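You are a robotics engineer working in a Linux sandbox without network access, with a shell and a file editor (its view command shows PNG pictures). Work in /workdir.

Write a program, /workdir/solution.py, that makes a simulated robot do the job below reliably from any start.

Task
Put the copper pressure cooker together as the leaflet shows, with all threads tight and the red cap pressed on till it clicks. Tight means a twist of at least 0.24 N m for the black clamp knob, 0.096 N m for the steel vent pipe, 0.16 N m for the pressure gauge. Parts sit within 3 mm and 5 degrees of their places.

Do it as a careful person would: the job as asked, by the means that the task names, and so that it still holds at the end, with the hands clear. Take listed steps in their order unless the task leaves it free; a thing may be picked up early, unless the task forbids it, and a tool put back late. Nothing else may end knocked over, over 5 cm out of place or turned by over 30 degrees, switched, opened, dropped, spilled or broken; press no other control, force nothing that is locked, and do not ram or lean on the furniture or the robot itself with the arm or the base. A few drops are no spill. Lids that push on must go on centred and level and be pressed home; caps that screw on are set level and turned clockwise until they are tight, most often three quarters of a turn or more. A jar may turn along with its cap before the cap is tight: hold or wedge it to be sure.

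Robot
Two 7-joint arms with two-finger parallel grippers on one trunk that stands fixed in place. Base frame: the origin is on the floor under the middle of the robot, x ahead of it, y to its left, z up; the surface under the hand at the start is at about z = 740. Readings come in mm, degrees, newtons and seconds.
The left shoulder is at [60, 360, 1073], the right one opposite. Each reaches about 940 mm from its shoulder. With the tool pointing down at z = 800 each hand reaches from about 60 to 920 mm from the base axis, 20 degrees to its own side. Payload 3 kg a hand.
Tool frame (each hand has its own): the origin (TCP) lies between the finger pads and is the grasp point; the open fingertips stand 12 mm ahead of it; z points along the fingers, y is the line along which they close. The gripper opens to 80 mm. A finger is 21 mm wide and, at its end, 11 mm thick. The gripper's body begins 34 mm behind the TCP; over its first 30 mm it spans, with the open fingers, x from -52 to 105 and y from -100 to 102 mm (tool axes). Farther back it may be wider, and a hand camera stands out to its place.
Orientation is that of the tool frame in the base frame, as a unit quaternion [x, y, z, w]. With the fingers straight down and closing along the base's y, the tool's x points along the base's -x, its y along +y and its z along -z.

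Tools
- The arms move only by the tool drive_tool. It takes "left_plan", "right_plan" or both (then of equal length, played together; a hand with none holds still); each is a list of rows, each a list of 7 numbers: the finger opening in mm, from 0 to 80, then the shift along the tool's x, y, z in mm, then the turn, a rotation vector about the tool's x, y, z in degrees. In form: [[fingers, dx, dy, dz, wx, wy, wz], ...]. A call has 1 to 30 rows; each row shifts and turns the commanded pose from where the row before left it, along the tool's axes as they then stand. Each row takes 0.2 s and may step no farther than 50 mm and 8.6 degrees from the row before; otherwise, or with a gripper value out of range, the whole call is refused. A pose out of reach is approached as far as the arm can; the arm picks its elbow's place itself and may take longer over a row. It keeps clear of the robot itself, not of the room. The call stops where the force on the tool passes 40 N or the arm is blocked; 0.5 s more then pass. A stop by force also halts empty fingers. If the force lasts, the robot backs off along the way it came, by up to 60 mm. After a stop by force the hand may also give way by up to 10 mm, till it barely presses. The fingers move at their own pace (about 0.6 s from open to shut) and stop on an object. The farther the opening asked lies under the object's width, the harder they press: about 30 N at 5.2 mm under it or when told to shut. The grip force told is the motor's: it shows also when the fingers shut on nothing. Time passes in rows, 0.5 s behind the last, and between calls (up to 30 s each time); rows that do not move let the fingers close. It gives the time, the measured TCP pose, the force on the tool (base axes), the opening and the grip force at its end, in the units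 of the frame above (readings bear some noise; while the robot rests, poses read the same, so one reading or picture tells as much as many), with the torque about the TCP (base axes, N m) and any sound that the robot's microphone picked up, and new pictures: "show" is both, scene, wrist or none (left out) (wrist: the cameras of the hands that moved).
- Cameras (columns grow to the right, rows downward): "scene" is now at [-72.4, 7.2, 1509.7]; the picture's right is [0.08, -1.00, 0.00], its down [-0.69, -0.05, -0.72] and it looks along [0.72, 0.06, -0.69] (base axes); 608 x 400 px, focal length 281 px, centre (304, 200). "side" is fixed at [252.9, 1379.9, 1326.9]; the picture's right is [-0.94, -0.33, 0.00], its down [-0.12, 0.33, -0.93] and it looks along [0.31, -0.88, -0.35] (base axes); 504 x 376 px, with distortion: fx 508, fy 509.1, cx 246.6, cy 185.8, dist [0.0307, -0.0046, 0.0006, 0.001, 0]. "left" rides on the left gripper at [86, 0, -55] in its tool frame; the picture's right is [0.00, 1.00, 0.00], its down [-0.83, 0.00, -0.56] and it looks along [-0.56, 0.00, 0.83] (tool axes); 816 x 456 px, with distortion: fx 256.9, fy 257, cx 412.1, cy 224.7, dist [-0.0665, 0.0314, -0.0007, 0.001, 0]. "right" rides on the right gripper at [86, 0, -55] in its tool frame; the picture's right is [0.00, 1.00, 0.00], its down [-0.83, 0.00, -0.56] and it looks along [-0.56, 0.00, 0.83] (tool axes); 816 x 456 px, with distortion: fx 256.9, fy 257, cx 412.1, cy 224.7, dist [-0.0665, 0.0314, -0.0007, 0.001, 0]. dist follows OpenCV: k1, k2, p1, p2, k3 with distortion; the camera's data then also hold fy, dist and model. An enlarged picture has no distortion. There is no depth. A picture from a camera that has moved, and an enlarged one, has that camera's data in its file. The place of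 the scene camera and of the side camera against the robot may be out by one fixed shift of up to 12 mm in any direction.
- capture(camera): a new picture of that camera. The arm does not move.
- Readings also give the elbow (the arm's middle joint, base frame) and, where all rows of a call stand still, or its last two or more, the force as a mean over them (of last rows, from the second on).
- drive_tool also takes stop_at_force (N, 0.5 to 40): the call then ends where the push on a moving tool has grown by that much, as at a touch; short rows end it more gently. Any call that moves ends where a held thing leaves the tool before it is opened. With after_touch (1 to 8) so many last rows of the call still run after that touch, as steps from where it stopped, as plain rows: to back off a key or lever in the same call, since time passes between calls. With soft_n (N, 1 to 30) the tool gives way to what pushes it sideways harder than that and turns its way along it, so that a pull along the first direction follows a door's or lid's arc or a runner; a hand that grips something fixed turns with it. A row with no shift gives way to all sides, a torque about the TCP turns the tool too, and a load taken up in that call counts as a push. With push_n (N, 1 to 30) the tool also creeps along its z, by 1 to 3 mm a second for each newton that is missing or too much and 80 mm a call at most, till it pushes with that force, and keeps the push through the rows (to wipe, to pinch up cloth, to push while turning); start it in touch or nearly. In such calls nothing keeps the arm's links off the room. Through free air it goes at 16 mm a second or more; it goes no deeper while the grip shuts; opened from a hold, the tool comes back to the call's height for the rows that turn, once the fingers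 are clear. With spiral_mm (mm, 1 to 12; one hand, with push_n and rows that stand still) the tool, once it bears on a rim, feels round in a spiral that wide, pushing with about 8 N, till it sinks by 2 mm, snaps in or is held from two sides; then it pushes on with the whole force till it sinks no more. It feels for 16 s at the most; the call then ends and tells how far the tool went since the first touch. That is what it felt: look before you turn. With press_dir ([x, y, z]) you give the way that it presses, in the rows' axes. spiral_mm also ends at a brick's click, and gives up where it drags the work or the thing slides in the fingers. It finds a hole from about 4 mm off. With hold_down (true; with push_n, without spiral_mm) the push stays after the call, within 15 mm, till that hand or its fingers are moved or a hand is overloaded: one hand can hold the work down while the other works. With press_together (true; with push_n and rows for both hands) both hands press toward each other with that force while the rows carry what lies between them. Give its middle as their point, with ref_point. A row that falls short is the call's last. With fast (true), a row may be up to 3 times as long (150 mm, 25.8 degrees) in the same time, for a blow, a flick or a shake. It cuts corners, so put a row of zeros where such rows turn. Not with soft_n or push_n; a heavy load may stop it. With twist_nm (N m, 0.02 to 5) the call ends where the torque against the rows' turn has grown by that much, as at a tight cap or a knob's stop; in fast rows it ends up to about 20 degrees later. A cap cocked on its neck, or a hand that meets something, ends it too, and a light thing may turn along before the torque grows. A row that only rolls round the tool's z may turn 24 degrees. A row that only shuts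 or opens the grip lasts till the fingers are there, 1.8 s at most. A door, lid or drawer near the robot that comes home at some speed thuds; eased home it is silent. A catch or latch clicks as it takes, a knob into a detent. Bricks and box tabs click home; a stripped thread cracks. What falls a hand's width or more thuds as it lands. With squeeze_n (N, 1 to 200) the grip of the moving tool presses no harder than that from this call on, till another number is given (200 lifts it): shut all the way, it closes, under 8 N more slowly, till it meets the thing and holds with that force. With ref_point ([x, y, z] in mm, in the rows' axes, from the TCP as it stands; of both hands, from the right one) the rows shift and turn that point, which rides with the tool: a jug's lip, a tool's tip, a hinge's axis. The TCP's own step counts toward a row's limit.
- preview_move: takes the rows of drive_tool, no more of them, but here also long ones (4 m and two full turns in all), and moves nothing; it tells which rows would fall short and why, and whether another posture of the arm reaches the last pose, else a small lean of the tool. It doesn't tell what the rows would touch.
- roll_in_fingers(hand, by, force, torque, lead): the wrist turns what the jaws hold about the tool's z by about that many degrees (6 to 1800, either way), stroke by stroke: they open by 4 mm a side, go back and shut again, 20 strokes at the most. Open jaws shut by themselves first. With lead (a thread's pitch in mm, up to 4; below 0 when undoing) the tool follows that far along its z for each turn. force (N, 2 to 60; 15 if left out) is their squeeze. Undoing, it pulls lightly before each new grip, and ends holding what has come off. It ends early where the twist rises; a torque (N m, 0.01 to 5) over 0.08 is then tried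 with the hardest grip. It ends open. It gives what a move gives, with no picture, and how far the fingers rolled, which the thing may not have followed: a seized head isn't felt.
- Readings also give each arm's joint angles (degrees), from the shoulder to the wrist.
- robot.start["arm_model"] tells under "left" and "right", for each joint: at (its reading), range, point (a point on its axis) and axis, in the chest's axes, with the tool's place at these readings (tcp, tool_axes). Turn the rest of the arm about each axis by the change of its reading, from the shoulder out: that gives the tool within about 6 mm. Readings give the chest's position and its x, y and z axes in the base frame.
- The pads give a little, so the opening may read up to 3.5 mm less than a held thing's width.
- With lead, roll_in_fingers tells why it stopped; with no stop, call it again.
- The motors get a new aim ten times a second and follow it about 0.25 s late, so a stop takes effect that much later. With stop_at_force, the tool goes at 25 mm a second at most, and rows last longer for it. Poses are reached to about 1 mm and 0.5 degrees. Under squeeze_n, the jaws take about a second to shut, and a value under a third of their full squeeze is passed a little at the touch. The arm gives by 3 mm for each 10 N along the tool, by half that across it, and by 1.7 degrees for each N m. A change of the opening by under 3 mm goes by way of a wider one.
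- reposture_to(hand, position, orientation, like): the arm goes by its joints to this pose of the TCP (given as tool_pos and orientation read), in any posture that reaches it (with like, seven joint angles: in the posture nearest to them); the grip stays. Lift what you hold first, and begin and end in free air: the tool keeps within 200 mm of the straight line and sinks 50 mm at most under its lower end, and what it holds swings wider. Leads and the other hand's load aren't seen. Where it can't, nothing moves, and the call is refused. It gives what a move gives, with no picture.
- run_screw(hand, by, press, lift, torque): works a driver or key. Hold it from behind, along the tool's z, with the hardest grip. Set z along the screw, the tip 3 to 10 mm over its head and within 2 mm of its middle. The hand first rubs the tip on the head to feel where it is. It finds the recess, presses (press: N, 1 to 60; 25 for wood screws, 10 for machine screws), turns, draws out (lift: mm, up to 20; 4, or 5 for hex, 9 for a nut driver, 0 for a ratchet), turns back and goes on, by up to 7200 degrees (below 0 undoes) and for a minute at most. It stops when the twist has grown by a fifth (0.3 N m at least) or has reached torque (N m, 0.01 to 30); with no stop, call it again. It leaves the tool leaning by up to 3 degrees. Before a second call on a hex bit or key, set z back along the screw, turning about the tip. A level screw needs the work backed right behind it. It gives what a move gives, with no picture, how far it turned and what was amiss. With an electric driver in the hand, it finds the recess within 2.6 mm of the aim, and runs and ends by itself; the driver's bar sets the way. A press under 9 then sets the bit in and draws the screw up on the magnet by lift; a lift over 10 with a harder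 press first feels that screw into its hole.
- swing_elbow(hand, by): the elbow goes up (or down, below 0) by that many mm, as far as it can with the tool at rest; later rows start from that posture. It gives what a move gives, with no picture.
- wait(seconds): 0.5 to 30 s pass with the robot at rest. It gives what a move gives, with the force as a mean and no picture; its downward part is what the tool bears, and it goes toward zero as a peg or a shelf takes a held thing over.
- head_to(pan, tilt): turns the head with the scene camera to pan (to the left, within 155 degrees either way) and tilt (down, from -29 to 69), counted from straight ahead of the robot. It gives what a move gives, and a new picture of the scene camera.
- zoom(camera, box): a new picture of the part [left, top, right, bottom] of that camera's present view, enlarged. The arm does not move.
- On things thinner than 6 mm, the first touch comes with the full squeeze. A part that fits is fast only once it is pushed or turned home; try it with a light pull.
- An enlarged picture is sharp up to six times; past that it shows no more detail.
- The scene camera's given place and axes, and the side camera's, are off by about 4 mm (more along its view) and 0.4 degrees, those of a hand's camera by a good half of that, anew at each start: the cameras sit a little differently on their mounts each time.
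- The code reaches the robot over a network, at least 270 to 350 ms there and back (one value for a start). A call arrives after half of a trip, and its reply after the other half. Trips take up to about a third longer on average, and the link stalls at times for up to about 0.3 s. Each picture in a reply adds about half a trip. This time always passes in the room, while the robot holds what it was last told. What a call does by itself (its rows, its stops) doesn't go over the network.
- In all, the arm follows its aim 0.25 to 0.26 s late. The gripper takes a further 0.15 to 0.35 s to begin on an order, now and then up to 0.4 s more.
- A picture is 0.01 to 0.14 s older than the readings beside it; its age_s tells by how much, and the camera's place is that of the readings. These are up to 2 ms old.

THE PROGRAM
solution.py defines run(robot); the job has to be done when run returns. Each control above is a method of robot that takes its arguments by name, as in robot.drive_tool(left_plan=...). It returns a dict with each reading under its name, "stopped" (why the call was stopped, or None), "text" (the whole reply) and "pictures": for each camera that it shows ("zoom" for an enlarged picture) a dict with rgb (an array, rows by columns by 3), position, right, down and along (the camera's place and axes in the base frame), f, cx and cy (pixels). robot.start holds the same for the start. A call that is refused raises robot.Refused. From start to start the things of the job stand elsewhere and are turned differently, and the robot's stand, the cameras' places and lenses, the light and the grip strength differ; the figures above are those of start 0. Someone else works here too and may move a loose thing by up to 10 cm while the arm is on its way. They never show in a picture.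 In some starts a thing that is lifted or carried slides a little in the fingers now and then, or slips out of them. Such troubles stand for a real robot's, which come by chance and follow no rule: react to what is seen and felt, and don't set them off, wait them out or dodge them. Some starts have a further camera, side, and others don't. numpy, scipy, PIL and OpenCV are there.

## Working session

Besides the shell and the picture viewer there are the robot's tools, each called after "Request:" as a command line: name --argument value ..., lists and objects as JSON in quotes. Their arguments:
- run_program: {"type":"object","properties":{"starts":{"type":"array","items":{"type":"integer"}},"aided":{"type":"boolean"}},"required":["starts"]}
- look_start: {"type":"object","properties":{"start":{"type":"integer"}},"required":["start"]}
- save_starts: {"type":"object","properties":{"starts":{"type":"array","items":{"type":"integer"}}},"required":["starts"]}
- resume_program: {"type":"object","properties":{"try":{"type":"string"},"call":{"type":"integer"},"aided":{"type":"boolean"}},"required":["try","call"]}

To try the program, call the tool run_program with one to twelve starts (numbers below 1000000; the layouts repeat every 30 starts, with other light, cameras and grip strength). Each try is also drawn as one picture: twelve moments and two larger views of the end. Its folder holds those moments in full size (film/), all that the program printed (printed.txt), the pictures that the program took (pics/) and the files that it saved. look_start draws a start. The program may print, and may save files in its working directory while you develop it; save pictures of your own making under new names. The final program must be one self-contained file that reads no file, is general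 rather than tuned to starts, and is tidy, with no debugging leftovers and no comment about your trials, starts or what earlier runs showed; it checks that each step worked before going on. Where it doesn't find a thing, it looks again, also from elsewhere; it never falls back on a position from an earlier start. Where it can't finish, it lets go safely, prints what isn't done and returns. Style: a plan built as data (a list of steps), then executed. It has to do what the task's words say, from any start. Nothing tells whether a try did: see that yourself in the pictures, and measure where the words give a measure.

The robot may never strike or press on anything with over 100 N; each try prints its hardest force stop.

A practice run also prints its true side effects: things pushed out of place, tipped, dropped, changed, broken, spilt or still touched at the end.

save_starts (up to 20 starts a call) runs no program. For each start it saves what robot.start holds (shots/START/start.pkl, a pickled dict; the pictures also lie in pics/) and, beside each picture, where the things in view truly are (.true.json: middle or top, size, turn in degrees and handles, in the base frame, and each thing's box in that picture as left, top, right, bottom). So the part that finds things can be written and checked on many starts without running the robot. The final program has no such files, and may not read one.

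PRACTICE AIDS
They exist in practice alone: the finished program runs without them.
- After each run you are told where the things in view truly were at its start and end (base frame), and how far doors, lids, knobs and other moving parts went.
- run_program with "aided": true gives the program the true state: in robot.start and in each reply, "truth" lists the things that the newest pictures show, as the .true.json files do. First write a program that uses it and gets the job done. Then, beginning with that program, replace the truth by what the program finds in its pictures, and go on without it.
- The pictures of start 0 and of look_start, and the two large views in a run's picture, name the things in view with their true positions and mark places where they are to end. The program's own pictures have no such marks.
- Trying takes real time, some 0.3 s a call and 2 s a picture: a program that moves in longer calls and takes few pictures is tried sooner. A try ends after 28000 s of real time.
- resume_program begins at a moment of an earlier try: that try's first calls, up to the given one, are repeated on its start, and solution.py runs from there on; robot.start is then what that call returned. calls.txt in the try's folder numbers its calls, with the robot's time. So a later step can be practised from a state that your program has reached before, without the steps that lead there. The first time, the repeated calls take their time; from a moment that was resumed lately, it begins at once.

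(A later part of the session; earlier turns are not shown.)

```bash
cd /workdir; ls; wc -l src/*.py; cat dev/build.sh
```

```text
__pycache__
dev
pics
runs
shots
solution.py
src
src_ctx8
start0
v
   137 src/a_geometry.py
   202 src/b_solids.py
   187 src/c_vision.py
   236 src/d_arm.py
    95 src/e_camera.py
   207 src/f_parts.py
   175 src/g_cell.py
    94 src/h_plan_view.py
   226 src/i_scout.py
   159 src/j_planner.py
   333 src/k_fitter.py
    60 src/l_plan.py
  2111 total
#!/bin/bash
# build.sh [experiment.py]: solution.py from src, with an experiment appended if given
cd /workdir; cat src/*.py > dev/sol.py; cat src/*.py "$@" > solution.py; python3 -m py_compile solution.py
```

```bash
cd /workdir; cat src/a_geometry.py src/b_solids.py src/c_vision.py
```

```text
"""Assembles the pressure cooker as its leaflet shows.

Every part has a small solid model that is fitted to the edges in the hand cameras' pictures, on the
table, in the fingers and at its place. Grasps are searched for reach and clearance. The job is the
list PLAN at the end of the file; each step is checked before the next one begins.

Units are mm, degrees, N and N m. A pose is a 4 x 4 matrix, in the base frame unless named otherwise.
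"""
import contextlib
import functools
import itertools
import re
from dataclasses import dataclass

import cv2
import numpy as np
from scipy import ndimage
from scipy.spatial import cKDTree
from scipy.spatial.transform import Rotation


class Trouble(Exception):
    """Something did not go as planned."""


class Misplaced(Trouble):
    """A part is seen near its seat, but not on it."""


# ---------------------------------------------------------------------------------------------
# Poses
# ---------------------------------------------------------------------------------------------

X, Y, Z = np.eye(3)


def unit(v):
    v = np.asarray(v, float)
    return v / np.maximum(np.linalg.norm(v, axis=-1, keepdims=True), 1e-9)


def frame(rotation=np.eye(3), position=(0, 0, 0)):
    pose = np.eye(4)
    pose[:3, :3], pose[:3, 3] = rotation, position
    return pose


def shift(*offset):
    return frame(position=np.ravel(offset))


def turn(vector, about=(0, 0, 0)):
    """The turn by a rotation vector about a point."""
    rotation = Rotation.from_rotvec(np.asarray(vector, float), degrees=True).as_matrix()
    return frame(rotation, about - rotation @ np.asarray(about, float))


def turn_of(pose):
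    return Rotation.from_matrix(pose[..., :3, :3]).as_rotvec(degrees=True)


def inverse(pose):
    return np.linalg.inv(pose)


def place_of(pose):
    return pose[..., :3, 3].copy()


def axis_of(pose):
    return pose[..., :3, 2].copy()


def carry(pose, points):
    """Points moved by a pose, or by each of a stack of poses."""
    points = np.asarray(points, float)
    moved = points.reshape(-1, 3) @ np.swapaxes(pose[..., :3, :3], -1, -2) + pose[..., None, :3, 3]
    return moved.reshape(pose.shape[:-2] + points.shape)


def angle_between(a, b):
    return np.degrees(np.arccos(np.clip(np.sum(unit(a) * unit(b), axis=-1), -1, 1)))


def swing(a, b, about=(0, 0, 0)):
    """The least turn that takes direction a to direction b."""
    normal = np.cross(a, b)
    if np.linalg.norm(normal) < 1e-6:
        normal = np.cross(a, X if abs(unit(a)[0]) < 0.9 else Y)
    return turn(unit(normal) * angle_between(a, b), about)


def wrap(angle, period=360.0):
    return (angle + period / 2) % period - period / 2


def heading(v):
    return np.degrees(np.arctan2(v[..., 1], v[..., 0]))


def toward(angle):
    angle = np.radians(angle)
    return np.stack([np.cos(angle), np.sin(angle), np.zeros_like(angle)], axis=-1)


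def flat_distance(a, b):
    return np.linalg.norm((np.asarray(a) - b)[..., :2], axis=-1)


def steps_up_to(end, count):
    """At least so many even steps from zero to the end, zero left out."""
    count = max(int(np.ceil(count - 1e-6)), 1)
    return end * np.arange(1, count + 1) / count


def standing(position, yaw=0.0):
    return shift(position) @ turn(Z * yaw)


def raised(pose, height):
    return shift(0, 0, height) @ pose


def tilt_of(pose):
    return angle_between(axis_of(pose), Z)


def levelled(pose):
    return swing(axis_of(pose), Z, place_of(pose)) @ pose


FINGERS_DOWN = turn(Y * 180)


def hand_pose(position, yaw=0.0, lean=0.0):
    """Fingers down, the camera behind them as seen along yaw; lean tips the fingers away from it."""
    return standing(position, yaw) @ turn(-Y * lean) @ FINGERS_DOWN


# ---------------------------------------------------------------------------------------------
# Solids: their outlines as a camera sees them, what they hide, and how far points are from them
# ---------------------------------------------------------------------------------------------

def polygon_distance(corners, points):
    """Distance of plane points from a closed polygon, negative inside."""
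    start = corners[:, None]
    side = np.roll(corners, -1, axis=0)[:, None] - start
    offset = points[None] - start
    along = np.clip((offset * side).sum(-1) / (side * side).sum(-1), 0, 1)
    distance = np.linalg.norm(offset - along[..., None] * side, axis=-1).min(axis=0)
    straddles = (offset[..., 1] >= 0) != (offset[..., 1] >= side[..., 1])
    left = (side[..., 0] * offset[..., 1] - side[..., 1] * offset[..., 0]) * side[..., 1] > 0
    return np.where((straddles & left).sum(axis=0) % 2, -distance, distance)


class Lathe:
    """A turned solid. The profile of (radius, height) runs anticlockwise; creases are its sharp corners."""

    def __init__(self, profile, creases=(), at=(0, 0)):
        self.profile, self.creases = np.array(profile, float), set(creases)
        self.centre = np.array([*at, 0.0])
        self.sides = np.roll(self.profile, -1, axis=0) - self.profile
        self.normals = unit(self.sides[:, ::-1] * [1, -1])
        radius = self.profile[:, 0].max()
        self.box = self.centre + [[-radius, -radius, self.profile[:, 1].min()], [radius, radius, self.profile[:, 1].max()]]

    def outline(self, eye, spacing):
        """Points of the edges that face the eye, with their directions and outward normals."""
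        eye = eye - self.centre
        found = []
        for i, (radius, height) in enumerate(self.profile):
            before, after = self.normals[i - 1], self.normals[i]
            if radius > 0:
                out = toward(np.linspace(0, 360, int(np.clip(6.3 * radius / spacing, 14, 240)), endpoint=False))
                seen = [n[0] * (out @ eye - radius) + n[1] * (eye[2] - height) > 0 for n in (before, after)]
                convex = before[0] * after[1] - before[1] * after[0] > 0
                out = out[(seen[0] != seen[1]) & convex | seen[0] & seen[1] & (i in self.creases)]
                normal = unit(before + after)
                found.append((out * radius + Z * height, np.cross(Z, out), out * normal[0] + Z * normal[1]))
            length = np.linalg.norm(self.sides[i])
            if after[0] > 0.2 and length > 1.5:
                cosine = (radius - after[1] * (eye[2] - height) / after[0]) / max(np.hypot(*eye[:2]), 1e-6)
                if abs(cosine) < 1:
                    count = int(np.ceil(length / spacing))
                    r, z = (self.profile[i] + np.outer((np.arange(count) + 0.5) / count, self.sides[i])).T
                    for out in toward(heading(eye) + np.degrees(np.arccos(cosine)) * np.array([1, -1])):
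                        found.append((np.outer(r, out) + np.outer(z, Z),
                                      np.tile(unit(out * self.sides[i, 0] + Z * self.sides[i, 1]), (count, 1)),
                                      np.tile(out * after[0] + Z * after[1], (count, 1))))
        points, directions, normals = map(np.concatenate, zip(*found))
        return points + self.centre, directions, normals

    def hides(self, points, eye):
        start, ray = (points - self.centre)[None], (eye - points)[None]
        (r, z), (dr, dz) = self.profile.T[..., None], self.sides.T[..., None]
        dz = np.where(np.abs(dz) < 0.01, 0.01, dz)
        r_start, r_ray = r + dr / dz * (start[..., 2] - z), dr / dz * ray[..., 2]
        a = (ray[..., :2] ** 2).sum(-1) - r_ray ** 2
        b = (start[..., :2] * ray[..., :2]).sum(-1) - r_start * r_ray
        c = (start[..., :2] ** 2).sum(-1) - r_start ** 2
        square = b * b - a * c
        hidden = np.zeros(len(points), bool)
        for sign in (1, -1):
            t = (-b + sign * np.sqrt(square.clip(0))) / np.where(np.abs(a) < 1e-9, 1e-9, a)
            along = (start[..., 2] + t * ray[..., 2] - z) / dz
            hidden |= ((square > 0) & (t > 0) & (t < 1) & (along >= 0) & (along <= 1)).any(axis=0)
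        return hidden

    def distance(self, points):
        points = points - self.centre
        return polygon_distance(self.profile, np.c_[np.hypot(points[:, 0], points[:, 1]) + 1e-6, points[:, 2]])

    def surface(self, spacing):
        rings = []
        for corner, side in zip(self.profile, self.sides):
            count = int(np.ceil(np.linalg.norm(side) / spacing))
            for r, z in corner + np.outer(np.arange(count) / count, side):
                if r > 0:
                    rings.append(toward(np.linspace(0, 360, max(8, int(6.3 * r / spacing)), endpoint=False)) * r + Z * z)
        return np.concatenate(rings) + self.centre


class Prism:
    """A plane polygon, anticlockwise, drawn out from one height to another."""

    def __init__(self, corners, bottom, top, creases=True):
        self.corners, self.levels, self.creases = np.array(corners, float), (bottom, top), creases
        self.sides = np.roll(self.corners, -1, axis=0) - self.corners
        self.normals = np.c_[unit(self.sides[:, ::-1] * [1, -1]), np.zeros(len(self.sides))]
        self.box = np.array([[*self.corners.min(axis=0), bottom], [*self.corners.max(axis=0), top]])

    def rim(self, spacing):
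        """Points round the polygon, with the number of the side that each lies on."""
        counts = np.ceil(np.linalg.norm(self.sides, axis=1) / spacing).astype(int)
        side = np.repeat(np.arange(len(counts)), counts)
        along = np.concatenate([(np.arange(count) + 0.5) / count for count in counts])
        return np.c_[self.corners[side] + self.sides[side] * along[:, None], np.zeros(len(side))], side

    def outline(self, eye, spacing):
        rim, side = self.rim(spacing)
        wall_seen = ((eye[:2] - self.corners) * self.normals[:, :2]).sum(-1) > 0
        found = []
        for level, up in zip(self.levels, (-1, 1)):
            end_seen = up * (eye[2] - level) > 0
            keep = (wall_seen[side] != end_seen) | wall_seen[side] & end_seen & self.creases
            normals = self.normals[side[keep]]
            found.append((rim[keep] + Z * level, np.cross(Z, normals), unit(normals + up * Z)))
        count = int(np.ceil(np.ptp(self.levels) / spacing))
        heights = self.levels[0] + np.ptp(self.levels) * (np.arange(count) + 0.5) / count
        for i in np.flatnonzero(wall_seen != np.roll(wall_seen, 1)):
            if np.cross(self.normals[i - 1], self.normals[i])[2] > 0:
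                found.append((np.c_[np.tile(self.corners[i], (count, 1)), heights], np.tile(Z, (count, 1)),
                              np.tile(unit(self.normals[i - 1] + self.normals[i]), (count, 1))))
        return tuple(map(np.concatenate, zip(*found)))

    def hides(self, points, eye):
        ray = eye - points
        offset, side = self.corners[:, None] - points[None, :, :2], self.sides[:, None]
        cross = ray[:, 0] * side[..., 1] - ray[:, 1] * side[..., 0]
        cross = np.where(np.abs(cross) < 1e-9, 1e-9, cross)
        t = (offset[..., 0] * side[..., 1] - offset[..., 1] * side[..., 0]) / cross
        along = (offset[..., 0] * ray[:, 1] - offset[..., 1] * ray[:, 0]) / cross
        height = points[:, 2] + t * ray[:, 2]
        hidden = ((t > 0) & (t < 1) & (along >= 0) & (along <= 1)
                  & (height > self.levels[0]) & (height < self.levels[1])).any(axis=0)
        for level in self.levels:
            t = (level - points[:, 2]) / np.where(np.abs(ray[:, 2]) < 1e-9, 1e-9, ray[:, 2])
            hidden |= (t > 0) & (t < 1) & (polygon_distance(self.corners, (points + t[:, None] * ray)[:, :2]) < 0)
        return hidden

    def distance(self, points):
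        beside = polygon_distance(self.corners, points[:, :2])
        beyond = np.maximum(self.levels[0] - points[:, 2], points[:, 2] - self.levels[1])
        return np.hypot(beside.clip(0), beyond.clip(0)) + np.maximum(beside, beyond).clip(None, 0)

    def surface(self, spacing):
        rim, _ = self.rim(spacing)
        rim = np.r_[rim, np.c_[self.corners, np.zeros(len(self.corners))]]
        walls = [rim + Z * z for z in np.linspace(*self.levels, int(np.ceil(np.ptp(self.levels) / spacing)) + 1)]
        grid = np.stack(np.meshgrid(*[np.arange(lo + spacing / 2, hi, spacing) for lo, hi in self.box.T[:2]]), -1).reshape(-1, 2)
        grid = grid[polygon_distance(self.corners, grid) < 0]
        return np.concatenate(walls + [np.c_[grid, np.full(len(grid), z)] for z in self.levels])


def block(xs, ys, zs, creases=True):
    (x0, x1), (y0, y1) = sorted(xs), sorted(ys)
    return Prism([(x0, y0), (x1, y0), (x1, y1), (x0, y1)], *zs, creases)


def cylinder(radius, bottom, top, at=(0, 0), creases=()):
    return Lathe([(0, bottom), (radius, bottom), (radius, top), (0, top)], creases, at)


class Shape:
    """A rigid set of solids. Unseen ones take up room but have no edges to go by."""

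    def __init__(self, *solids, unseen=()):
        self.seen, self.solids = solids, (*solids, *unseen)
        corners = np.concatenate([solid.box for solid in self.solids])
        self.box = np.array([corners.min(axis=0), corners.max(axis=0)])
        self.middle, self.size = self.box.mean(axis=0), np.linalg.norm(np.ptp(self.box, axis=0))

    def outline(self, eye, spacing, framed):
        """The visible edge points with their directions and normals, all in the shape's own frame."""
        edges = [np.concatenate(kind) for kind in zip(*(solid.outline(eye, spacing) for solid in self.seen))]
        points, directions, normals = np.array(edges)[:, framed(edges[0])]
        outside = points + 0.25 * normals
        visible = ~self.hides(outside, eye)
        if len(self.solids) > 1:
            visible &= self.distance(outside, within=1) > 0
        return points[visible], directions[visible], normals[visible]

    def hides(self, points, eye):
        hidden = np.zeros(len(points), bool)
        ray = eye - points
        ray = np.where(np.abs(ray) < 1e-9, 1e-9, ray)
        for solid in self.solids:
            ends = (solid.box[:, None] - points) / ray
            near = ~hidden & (ends.min(axis=0).max(axis=1).clip(0) <= ends.max(axis=0).min(axis=1).clip(None, 1))
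            if near.any():
                hidden[near] = solid.hides(points[near], eye)
        return hidden

    def distance(self, points, within):
        """Signed distances of points from the shape, cut off at within."""
        distance = np.full(len(points), float(within))
        for solid in self.solids:
            near = ((points > solid.box[0] - within) & (points < solid.box[1] + within)).all(axis=1)
            if near.any():
                distance[near] = np.minimum(distance[near], solid.distance(points[near]))
        return distance

    def surface(self, spacing):
        return np.concatenate([solid.surface(spacing) for solid in self.solids])

    def skin(self, spacing):
        """The points of the surface that are not inside another solid."""
        points = self.surface(spacing)
        return points[self.distance(points, 1) > -0.5]


# ---------------------------------------------------------------------------------------------
# Pictures, and fitting shapes to their edges
# ---------------------------------------------------------------------------------------------

LOGARITHMS = np.log(np.arange(256, dtype=np.float32) + 20)
TONES_OF_COLOURS = np.array([[1 / 3, 1 / 3, 1 / 3], [2, -2, 0], [0, 2, -2]], np.float32)


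def grain_of(tones, blur):
    """Per pixel, how clearly an edge runs there and in which way, as a vector of twice its angle."""
    across, down = (cv2.Sobel(tones, cv2.CV_32F, *order) * (blur / 8) for order in ((1, 0), (0, 1)))
    xx, yy, xy = (np.einsum("ijk,ijk->ij", a, b) for a, b in ((across, across), (down, down), (across, down)))
    grain = np.stack([xx - yy, 2 * xy], axis=-1) / (xx + yy + 0.03 ** 2)[..., None]
    return cv2.GaussianBlur(grain, (0, 0), 0.6 * blur)


def half_octave(blur):
    return 2 ** (round(2 * np.log2(blur)) / 2)


class View:
    """A picture with the poses of its camera and hand, and the things that stood before the lens."""

    def __init__(self, picture, camera, tool=None, blinds=()):
        self.picture, self.camera, self.tool, self.blinds = picture, camera, tool, list(blinds)
        self.rgb, self.eye = picture["rgb"], place_of(camera)
        self.focal = np.array([picture["f"], picture.get("fy", picture["f"])])
        self.centre = np.array([picture["cx"], picture["cy"]]) - 0.5
        self.distortion = picture.get("dist", np.zeros(5))

    def seen_from_tool(self):
        """The same view with all its poses in the frame of the tool."""
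        back = inverse(self.tool)
        return View(self.picture, back @ self.camera, np.eye(4), [(shape, back @ pose) for shape, pose in self.blinds])

    def project(self, points):
        local = self.camera[:3, :3].T @ (points - self.eye).reshape(-1, 3).T
        x, y = (local[:2] / local[2].clip(1e-3)).clip(-3, 3)
        if np.any(self.distortion):
            k1, k2, p1, p2, k3 = self.distortion
            square = x * x + y * y
            gain = 1 + square * (k1 + square * (k2 + square * k3))
            x, y = x * gain + 2 * p1 * x * y + p2 * (square + 2 * x * x), y * gain + 2 * p2 * x * y + p1 * (square + 2 * y * y)
        return np.stack([x * self.focal[0] + self.centre[0], y * self.focal[1] + self.centre[1]], -1).reshape(*points.shape[:-1], 2)

    def pixel_size(self, points):
        return ((points - self.eye) @ axis_of(self.camera)).clip(1e-3) / self.focal[0]

    def frames(self, points, margin=3):
        pixels = self.project(points)
        return ((pixels > margin) & (pixels < np.array(self.rgb.shape[1::-1]) - 1 - margin)).all(axis=-1)

    def sees(self, points, others=()):
        seen = self.frames(points)
        for shape, pose in (*self.blinds, *others):
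            if seen.any():
                back = inverse(pose)
                seen[seen] = ~shape.hides(carry(back, points[seen]), carry(back, self.eye))
        return seen

    @functools.lru_cache(12)
    def tones(self, blur):
        """The picture as log brightness and two log colour ratios, which shade changes little."""
        return cv2.GaussianBlur(cv2.transform(LOGARITHMS[self.rgb], TONES_OF_COLOURS), (0, 0), blur)

    @functools.lru_cache(4)
    def grain(self, blur):
        return np.pad(grain_of(self.tones(0.6 * blur), blur)[3:-3, 3:-3], ((3, 3), (3, 3), (0, 0)))

    def sample(self, image, points):
        pixels = self.project(points).astype(np.float32)
        flat = pixels.reshape(-1, 2)
        flat = np.resize(flat, (-(-len(flat) // 1024), 1024, 2))
        values = cv2.remap(image, flat, None, cv2.INTER_LINEAR, borderMode=cv2.BORDER_REPLICATE)
        return values.reshape(-1, *image.shape[2:])[:pixels.size // 2].reshape(*pixels.shape[:-1], *image.shape[2:])

    def edges_near(self, points, directions, reach):
        """For each point of an outline: the way across it, how far along that an edge lies, and its weight."""
        across = unit(np.cross(points - self.eye, directions))
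        pixel = self.pixel_size(points)
        step = np.maximum(reach / 8, 0.45 * pixel)
        steps = np.arange(-9, 10)
        probes = (points[:, None, None] + (step[:, None] * steps)[..., None, None] * across[:, None, None]
                  + (step[:, None] * [-2, 0, 2])[:, None, :, None] * directions[:, None, None])
        profile = self.sample(self.tones(half_octave(max(0.8 * np.median(step / pixel), 0.7))), probes).mean(axis=2)
        slope = np.linalg.norm(profile[:, 2:] - profile[:, :-2], axis=-1)
        before, peak, after = slope[:, :-2], slope[:, 1:-1], slope[:, 2:]
        weight = peak ** 2 / (peak ** 2 + 0.06 ** 2)
        merit = ((peak > before) & (peak >= after)) * np.sqrt(peak) * weight * np.exp(-(steps[2:-2] / 7.0) ** 2)
        best = (np.arange(len(points)), merit.argmax(axis=1))
        fraction = 0.5 * (after - before)[best] / np.maximum((2 * peak - before - after)[best], 1e-6)
        return across, (steps[2:-2][best[1]] + fraction.clip(-0.5, 0.5)) * step, weight[best] * (merit[best] > 0)

    def match(self, points, directions, offsets, blur):
        """How well an outline lies on edges after each of these shifts; blur is in mm."""
        run = unit(self.project(points + 0.1 * directions) - self.project(points))
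        wanted = np.c_[run[:, 1] ** 2 - run[:, 0] ** 2, -2 * run[:, 0] * run[:, 1]]
        grain = self.grain(half_octave(max(blur / np.median(self.pixel_size(points)), 1)))
        return np.concatenate([self.sample(grain, points + batch[:, None]).reshape(len(batch), -1) @ wanted.ravel()
                               for batch in np.array_split(offsets, len(offsets) // 1500 + 1)]) / len(points)

    def outline(self, shape, pose, others=(), spacing=None):
        """The points of a shape's edges that this picture shows, with their directions."""
        pixel = np.linalg.norm(carry(pose, shape.middle) - self.eye) / self.focal[0]
        spacing = spacing or np.clip(shape.size / 45, 2 * pixel, 12 * pixel)
        points, directions, normals = shape.outline(carry(inverse(pose), self.eye), spacing,
                                                    lambda edge: self.frames(carry(pose, edge)))
        seen = self.sees(carry(pose, points + 0.3 * normals), others)
        points, directions = carry(pose, points[seen]), directions[seen] @ pose[:3, :3].T
        _, distinct = np.unique(np.floor(self.project(points) * pixel / (0.6 * spacing)) @ [1, 4096], return_index=True)
        return points[distinct], directions[distinct]


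def align(outline, views, pose, centre, leeway, reaches):
    """Moves a pose till its outline lies on the views' edges.

    The leeway tells by how much the first guess may be off, along and about the base axes; each reach
    is one round that looks so far for edges. Gives the pose and the share of the outline that has an edge.
    """
    stiffness = 1 / np.array(leeway, float) ** 2
    total, support = np.zeros(6), 0.0
    for reach in reaches:
        rows, offsets, weights, blurs = [], [], [], []
        for view in views:
            points, directions = outline(view, pose)
            if len(points) > 5:
                across, offset, weight = view.edges_near(points, directions, reach)
                rows.append(np.c_[across, np.radians(np.cross(points - centre, across))])
                offsets.append(offset)
                weights.append(weight)
                blurs.append(np.hypot(0.12, 0.5 * view.pixel_size(points)))
        if not rows:
            return pose, 0.0
        rows, offsets, weights, blurs = map(np.concatenate, (rows, offsets, weights, blurs))
        change = np.zeros(6)
        for width in (0.7, 0.5, 0.35, 0.25, 0.25):
            scale = np.maximum(blurs, width * reach)
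            trust = weights / (1 + ((offsets - rows @ change) / scale) ** 2) ** 2 / (4 * scale ** 2)
            change = np.linalg.solve(rows.T @ (trust[:, None] * rows) + np.diag(stiffness),
                                     rows.T @ (trust * offsets) - stiffness * total)
        support = float(np.mean(weights * (np.abs(offsets - rows @ change) < 2.2 * blurs)))
        pose = shift(change[:3]) @ turn(change[3:], centre) @ pose
        centre, total = centre + change[:3], total + change
    return pose, support


def reaches_from(first):
    return [*np.geomspace(first, 0.6, int(np.ceil(np.log(max(first, 0.7) / 0.6) / np.log(1.45))) + 1), 0.6]


def fit(shape, pose, views, leeway, reach=3.0, others=()):
    """The pose of a shape that suits the views best, and the share of its outline that they confirm."""
    return align(lambda view, now: view.outline(shape, now, others), views, pose,
                 carry(pose, shape.middle), leeway, reaches_from(reach))


def best_matches(shape, guesses, views, offsets, others=(), blur=1.1):
    """The guessed poses, each after the shift that suits the views best, the best of them first."""
    rated = []
    for pose in guesses:
        scores = np.zeros(len(offsets))
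        for view in views:
            points, directions = view.outline(shape, pose, others, spacing=shape.size / 30)
            if len(points) > 5:
                scores += view.match(points, directions, offsets, blur)
        rated.append((scores.max(), shift(offsets[scores.argmax()]) @ pose))
    return [pose for _, pose in sorted(rated, key=lambda item: -item[0])]


def locate(shape, guesses, views, offsets, leeway, others=()):
    """Fits a shape that is probably at the first of the guesses, but may be off by one of the offsets."""
    near = fit(shape, guesses[0], views, leeway, 2.5, others)
    match = best_matches(shape, guesses, views, offsets, others)[0]
    if np.abs(carry(match, shape.box) - carry(near[0], shape.box)).max() < 2 and near[1] > 0.5:
        return near
    far = fit(shape, match, views, leeway, 2.5, others)
    return far if far[1] > near[1] + 0.06 else near


def lattice(*steps):
    return np.stack(np.meshgrid(*steps, indexing="ij"), axis=-1).reshape(-1, len(steps)).astype(float)


def spread(half, step):
    return np.arange(-round(half / step), round(half / step) + 1) * step
```

```bash
cd /workdir; cat src/d_arm.py src/e_camera.py
```

```text
# ---------------------------------------------------------------------------------------------
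# Arms
# ---------------------------------------------------------------------------------------------

OPEN, SHUT = 80.0, 0.0
ROWS_PER_CALL = 30
GIVE = 0.3
FULL_SQUEEZE = 200
ARM_LENGTH, STRAIGHT_ELBOW, LEAST_SLACK = 719.0, 27.0, 3.0
FARTHEST_ACROSS, FOREARM_RADIUS = 235.0, 52.0


class Kinematics:
    """The joint model of one arm, for many poses at a time."""

    def __init__(self, model, chest):
        self.rest = np.array(model["at"], float)
        self.axes = unit(model["axis"]) @ chest[:3, :3].T
        self.points = carry(chest, model["point"])
        self.screws = np.array([np.block([[np.cross(np.eye(3), axis), np.cross(point, axis)[:, None]], [np.zeros(4)]])
                                for axis, point in zip(self.axes, self.points)])
        self.tool = chest @ frame(np.array(model["tool_axes"]).T, model["tcp"])
        self.limits = np.array(model["range"], float)
        self.shoulder = self.points[0]
        self.sense = np.sign(self.axes[0][2])
        self.reserve = 0.0

    def forward(self, joints):
        """Tool poses, and the axes and places of the joints."""
        change = np.radians(joints - self.rest)[..., None, None]
        poses = np.eye(4) + np.sin(change) * self.screws + (1 - np.cos(change)) * (self.screws @ self.screws)
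        for joint in range(1, 7):
            poses[:, joint] = poses[:, joint - 1] @ poses[:, joint]
        axes, points = (np.einsum("njab,jb->nja", poses[..., :3, :3], vectors) for vectors in (self.axes, self.points))
        return poses[:, -1] @ self.tool, axes, points + place_of(poses)

    def forearm(self, joints):
        """The middles of balls that together take up the room of the wrist and the forearm."""
        _, axes, points = self.forward(joints)
        ways = np.stack([axes[:, 5], unit(points[:, 3] - points[:, 5])], axis=1)
        return points[:, 5:6] + lattice(spread(84, 42), (0, 70, 140)) @ ways

    def solve(self, poses):
        """Elbow-up joint angles for these poses, and the slack of each: degrees to a joint's limit or mm to full stretch."""
        poses = np.reshape(poses, (-1, 4, 4))
        out = heading(place_of(poses) - 200 * axis_of(poses) - self.shoulder)
        joints = np.tile([0.0, 35, 0, 95, 0, 50, 0], (len(poses), 1))
        joints[:, 0] = self.sense * out
        middle = self.limits[6].mean()
        joints[:, 6] = middle + wrap(self.sense * (out - self.twist(poses)) - middle)
        for _ in range(25):
            now, axes, points = self.forward(joints)
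            miss = np.concatenate([(place_of(poses) - place_of(now)) / 200,
                                   np.radians(turn_of(poses @ inverse(now))),
                                   -0.02 * np.radians(joints[:, 2:3])], axis=1)
            jacobian = np.zeros((len(poses), 7, 7))
            jacobian[:, :3] = np.cross(axes, place_of(now)[:, None] - points).transpose(0, 2, 1) / 200
            jacobian[:, 3:6] = axes.transpose(0, 2, 1)
            jacobian[:, 6, 2] = 0.02
            normal = jacobian.transpose(0, 2, 1) @ jacobian + 2e-3 * np.eye(7)
            step = np.degrees(np.linalg.solve(normal, jacobian.transpose(0, 2, 1) @ miss[..., None])[..., 0])
            joints += step * np.minimum(1, 20 / np.abs(step).max(axis=1, keepdims=True).clip(1e-9))
            joints[:, 3] = np.maximum(joints[:, 3], 30)
            if np.abs(step).max() < 0.05:
                break
        joints[:, 6] = middle + wrap(joints[:, 6] - middle)
        slack = np.minimum(joints - self.limits[:, 0], self.limits[:, 1] - joints)
        slack[:, 3] = np.minimum(slack[:, 3], ARM_LENGTH * (1 - np.cos(np.radians(joints[:, 3] - STRAIGHT_ELBOW) / 2)) - self.reserve)
        slack[:, 2], slack[:, 4], slack[:, 6] = 55 - np.abs(joints[:, 2]), 90 - np.abs(joints[:, 4]), slack[:, 6] - 15
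        across = -np.sign(self.shoulder[1]) * carry(poses, [Z * 0, Z * -200])[..., 1]
        slack = np.c_[slack, (FARTHEST_ACROSS - across) / 5]
        reached = np.abs(miss[:, :6]).max(axis=1) < 0.005
        return joints, np.where(reached, slack.min(axis=1), -90.0)

    @staticmethod
    def twist(poses):
        """The yaw of a hand once its lean is taken out."""
        quaternion = Rotation.from_matrix((poses @ FINGERS_DOWN)[..., :3, :3]).as_quat()
        return wrap(2 * np.degrees(np.arctan2(quaternion[..., 2], quaternion[..., 3])))


class Link:
    """The robot's controls, with its newest readings and the sounds heard so far."""

    def __init__(self, robot):
        self.robot, self.readings, self.sounds = robot, dict(robot.start), []

    def call(self, control, **arguments):
        try:
            reply = getattr(self.robot, control)(**arguments)
        except self.robot.Refused as refusal:
            raise Trouble(f"{control} was refused: {refusal}") from None
        self.readings.update({key: value for key, value in reply.items() if key != "pictures"})
        self.sounds += [word for line in reply["text"].splitlines() if line.startswith("heard") for word in re.findall("[a-z]+", line)[1:]]
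        return reply


class Arm:
    """One arm with its gripper."""

    def __init__(self, link, name):
        self.link, self.name = link, name
        start = link.readings
        chest = frame(np.array(start["chest axes"]).T, start["chest position"])
        self.kinematics = Kinematics(start["arm_model"][name], chest)
        self.side = np.sign(self.kinematics.shoulder[1])
        self.opening = OPEN
        self.aim = self.pose

    def reading(self, what):
        return np.array(self.link.readings[f"{self.name}_{what}"], float)

    @property
    def pose(self):
        return frame(Rotation.from_quat(self.reading("orientation")).as_matrix(), self.reading("tool_pos"))

    @property
    def width(self):
        return float(self.reading("grip_width"))

    @property
    def force(self):
        return self.reading("ft_force")

    @property
    def down(self):
        """Straight down, in the tool's axes."""
        return [float(v) for v in -self.aim[2, :3]]

    def torque_about(self, point):
        """The torque against a clockwise turn about the upright through a point."""
        return (self.reading("wrist_torque") + np.cross(place_of(self.pose) - point, self.force) / 1000)[2]

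    def slack(self, poses):
        return self.kinematics.solve(poses)[1]

    def within_reach(self, poses):
        """The poses, with those that are too far out drawn in toward the shoulder."""
        poses = np.array(poses)
        inward = unit((self.kinematics.shoulder - place_of(poses)) * [1, 1, 0])
        short = flat_distance(place_of(poses), self.kinematics.shoulder) > 600
        for _ in range(30):
            if short.any():
                short[short] = self.slack(poses[short]) < LEAST_SLACK
                poses[short, :3, 3] += 6 * inward[short]
        return list(poses)

    def raise_elbow(self):
        """Brings the elbow back over the arm if it has wandered to one side."""
        if abs(self.reading("joint angles")[2]) > 20:
            self.link.call("swing_elbow", hand=self.name, by=150)
            self.aim = self.pose

    def follow(self, way, **options):
        """Drives along a way of poses and finger openings, one row each, and gives the last reply."""
        for first in range(0, len(way), ROWS_PER_CALL):
            rows = []
            for item in way[first:first + ROWS_PER_CALL]:
                pose, self.opening = (self.aim, item) if np.isscalar(item) else (item, self.opening)
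                step = inverse(self.aim) @ pose
                rows.append([round(float(v), 4) for v in (self.opening, *place_of(step), *turn_of(step))])
                self.aim = pose
            reply = self.link.call("drive_tool", **{f"{self.name}_plan": rows}, **options)
            gap, spin = place_of(self.pose) - place_of(self.aim), turn_of(self.pose @ inverse(self.aim))
            if reply["stopped"] or "push_n" in options or np.linalg.norm(gap) > 5 or np.linalg.norm(spin) > 2:
                self.aim = shift(-GIVE * (self.force @ axis_of(self.pose)) * axis_of(self.pose)) @ self.pose
            elif np.linalg.norm(self.force) < 2.5:
                self.aim = shift(gap / 3) @ turn(spin / 3, place_of(self.aim)) @ self.aim
            if "out of reach" in reply["text"]:
                self.aim, self.kinematics.reserve = self.pose, min(self.kinematics.reserve + 3, 9)
                raise Trouble(f"the {self.name} hand fell short of its aim")
            if reply["stopped"]:
                break
        return reply

    def line(self, target, step=35.0, start=None):
        """Poses along the straight way to the target."""
        start = self.aim if start is None else start
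        way, spin = place_of(target) - place_of(start), turn_of(target @ inverse(start))
        return [shift(way * t) @ turn(spin * t, place_of(start)) @ start
                for t in steps_up_to(1, max(np.linalg.norm(way) / step, np.linalg.norm(spin) / 8))]

    def arc(self, start, target, step=40.0):
        """Poses along a straight way on which the hand turns round the side that its last joint allows."""
        kinematics = self.kinematics
        ends = np.array([start, target])
        joints, _ = kinematics.solve(ends)
        twists = kinematics.twist(ends)
        expected = kinematics.sense * (np.diff(joints[:, 0]) - np.diff(joints[:, 6]))[0]
        spin = expected + wrap(twists[1] - twists[0] - expected)
        leans = [turn_of(swing(-Z, axis_of(end))) for end in ends]
        way = place_of(target) - place_of(start)
        angle = np.hypot(spin, np.linalg.norm(leans[1] - leans[0])) + 0.2 * np.linalg.norm(leans[1] - leans[0])
        return [shift(place_of(start) + way * t) @ turn(leans[0] * (1 - t) + leans[1] * t)
                @ turn(Z * (twists[0] + spin * t)) @ FINGERS_DOWN for t in steps_up_to(1, max(np.linalg.norm(way) / step, angle / 7.5))]

    def move(self, target, step=35.0, **options):
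        return self.follow(self.line(target, step) + [target], **options)

    def hold_still(self, rows=2, **options):
        return self.follow([self.aim] * rows, **options)

    def settle(self, target, within=0.6):
        """Nudges the aim till the hand reads as being at the target, or bears on something."""
        for _ in range(5):
            way, spin = place_of(target) - place_of(self.pose), turn_of(target @ inverse(self.pose))
            way, spin = way * (np.abs(way) > within), spin * (np.abs(spin) > 0.7 * within)
            if not way.any() and not spin.any() or max(np.hypot(*self.force[:2]), self.force[2]) > 3:
                break
            aim = shift(way) @ turn(spin, place_of(self.aim)) @ self.aim
            if self.follow(self.line(aim, 4) + [aim], stop_at_force=8)["stopped"]:
                break

    def set_fingers(self, opening, **options):
        return self.follow([min(opening, OPEN), self.aim], **options)

    def wind(self, angle, about, **options):
        """Turns the hand clockwise about the upright through a point."""
        if tilt_of(self.aim) > 178 and flat_distance(place_of(self.pose), about) < 1.5:
            way = [self.aim @ turn(Z * done) for done in steps_up_to(angle, abs(angle) / 23.9)]
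        else:
            way = [turn(-Z * done, about) @ self.aim for done in steps_up_to(angle, abs(angle) / 8)]
        if self.follow(way + way[-1:], **options)["stopped"]:
            raise Trouble(f"the {self.name} hand was stopped in a turn")

    def stir(self, radius, twist, about):
        """Bears down lightly while circling and twisting to and fro about a point, to find the way past a rim."""
        way = [shift(radius * toward(angle)) @ turn(Z * twist * np.sin(np.radians(2.5 * angle)), about) @ self.aim
               for angle in np.arange(0.0, 720, 40)]
        self.follow(way + [self.aim], push_n=3, press_dir=self.down)

    def lower(self, depth, step=1.0, force=4.0):
        """Goes straight down and tells whether it touched something on the way."""
        return bool(self.move(raised(self.aim, -depth), step, stop_at_force=force)["stopped"])


# ---------------------------------------------------------------------------------------------
# The hand and its camera
# ---------------------------------------------------------------------------------------------

TOLD_MOUNT = frame(Rotation.from_euler("xyz", [-34.2, 0, 90], degrees=True).as_matrix(), [85.6, 0, -54.4])
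PAD_EDGES = np.array([[(9.31, 9.09, -4.5), (9.31, 9.09, 8.5)], [(8.0, 7.77, -5.92), (-8.0, 7.77, -5.92)],
                      [(-8.78, 0.7, -5.15), (-8.84, 6.0, -5.27)], [(5.8, 1.0, 12.17), (5.89, 7.3, 12.28)],
                      [(9.36, 13.89, -4.5), (9.29, 13.78, 8.5)]])
PAD_MIDDLE = 3.7
PALM = block((-21, 21), (-102, 102), (-100, -33))
HAND = Shape(block((-34, 34), (-102, 102), (-62, -33)), block((-34, 34), (-108, 108), (-100, -62)),
             block((-56, 46), (-79, 79), (-100, -39)), cylinder(50, -240, -100))
HAND_POINTS = np.concatenate([
    HAND.skin(9), carry(turn(X * 90), Prism([(46, -100), (90, -84), (108, -69), (89, -47), (80, -51), (46, -51)], -17, 17).surface(8))])
NARROWEST_ZOOM = 136


def finger_blocks(width, half=9.3, steps=((0, 13.6, -5, 12.5), (7.5, 19, -13, -5), (11, 25, -33, -13))):
    return [block((-half, half), side * (width / 2 + np.array(step[:2])), step[2:]) for side in (1, -1) for step in steps]


@functools.lru_cache(32)
def finger_points(width):
    """Points round the room that the fingers take up."""
    return Shape(*finger_blocks(width, 11, ((0, 12, -1.5, 12.3), (0, 22.3, -33, -1.5)))).skin(4.5)


def pad_outline(pose):
    """Points and directions of the sharp edges of the open fingers."""
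    ends = np.concatenate([(PAD_EDGES + Y * OPEN / 2) * [1, side, 1] for side in (1, -1)])
    along = np.linspace(0, 1, 12)[:, None, None]
    points = ends[:, 0] * (1 - along) + ends[:, 1] * along
    directions = np.broadcast_to(unit(ends[:, 1] - ends[:, 0]), points.shape)
    return carry(pose, points.reshape(-1, 3)), directions.reshape(-1, 3) @ pose[:3, :3].T


class Camera:
    """The camera on one hand."""

    def __init__(self, arm):
        self.arm, self.mount, self.biases = arm, TOLD_MOUNT, []
        self.lens = arm.link.readings["pictures"][arm.name]
        self.picture_size = np.array(self.lens["rgb"].shape[1::-1])

    def picture(self, box=None):
        if box is None:
            return self.arm.link.call("capture", camera=self.arm.name)["pictures"][self.arm.name]
        return self.arm.link.call("zoom", camera=self.arm.name, box=box)["pictures"]["zoom"]

    def view_from(self, tool):
        """What the camera would frame with the hand at that pose."""
        return View(self.lens, tool @ self.mount, tool=tool)

    def box_round(self, points, tool):
        pixels = self.view_from(tool).project(points).clip(0, self.picture_size)
        shape = self.picture_size / self.picture_size[0]
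        size = shape * np.clip((np.ptp(pixels, axis=0) / shape).max() + 6, NARROWEST_ZOOM, self.picture_size[0])
        corner = ((pixels.min(axis=0) + pixels.max(axis=0) - size) / 2).clip(0, self.picture_size - size)
        return [int(v) for v in (*corner, *(corner + size))]

    def look(self, points=None):
        """A new view, enlarged round the points if there are any."""
        arm = self.arm
        picture = self.picture(None if points is None else self.box_round(points, arm.pose))
        axes = Rotation.from_matrix(np.array([picture["right"], picture["down"], picture["along"]]).T)
        told = frame(axes.as_matrix(), picture["position"]) @ inverse(TOLD_MOUNT)
        bias = np.r_[place_of(arm.pose) - place_of(told), turn_of(arm.pose @ inverse(told))]
        if not self.biases or np.abs(bias - self.biases[-1]).max() > 0.02:
            self.biases.append(bias)
        bias = np.median(self.biases, axis=0)
        tool = shift(bias[:3]) @ turn(bias[3:], place_of(told)) @ told
        hand = Shape(*finger_blocks(arm.width), PALM)
        return View(picture, tool @ self.mount, tool, [(hand, tool)])

    def calibrate(self):
        """Finds how the camera sits on its mount from the edges of the open fingers; tells whether it could."""
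        here = np.eye(4)
        points, directions = pad_outline(here)
        margin = lattice(*[(-7, 7)] * 3)
        both = View(self.picture(self.box_round((points[:, None] + margin).reshape(-1, 3), here)), self.mount)
        offsets = lattice(spread(8, 0.8), spread(8, 0.8), spread(15, 1.5)) @ self.mount[:3, :3].T
        seeming = shift(offsets[both.match(points, directions, offsets, 1.0).argmax()])
        points = carry(seeming, points)
        views = [View(self.picture(self.box_round(points[side * points[:, 1] > 0], here)), self.mount) for side in (1, -1)]

        def outline(view, pose):
            edge, way = pad_outline(pose)
            return edge[view.frames(edge)], way[view.frames(edge)]

        seeming, support = align(outline, views, seeming, place_of(self.mount), (5, 5, 5, 0.1, 0.1, 0.3), reaches_from(1.5))
        if support > 0.5:
            self.mount = inverse(seeming) @ self.mount
        return support > 0.5
```

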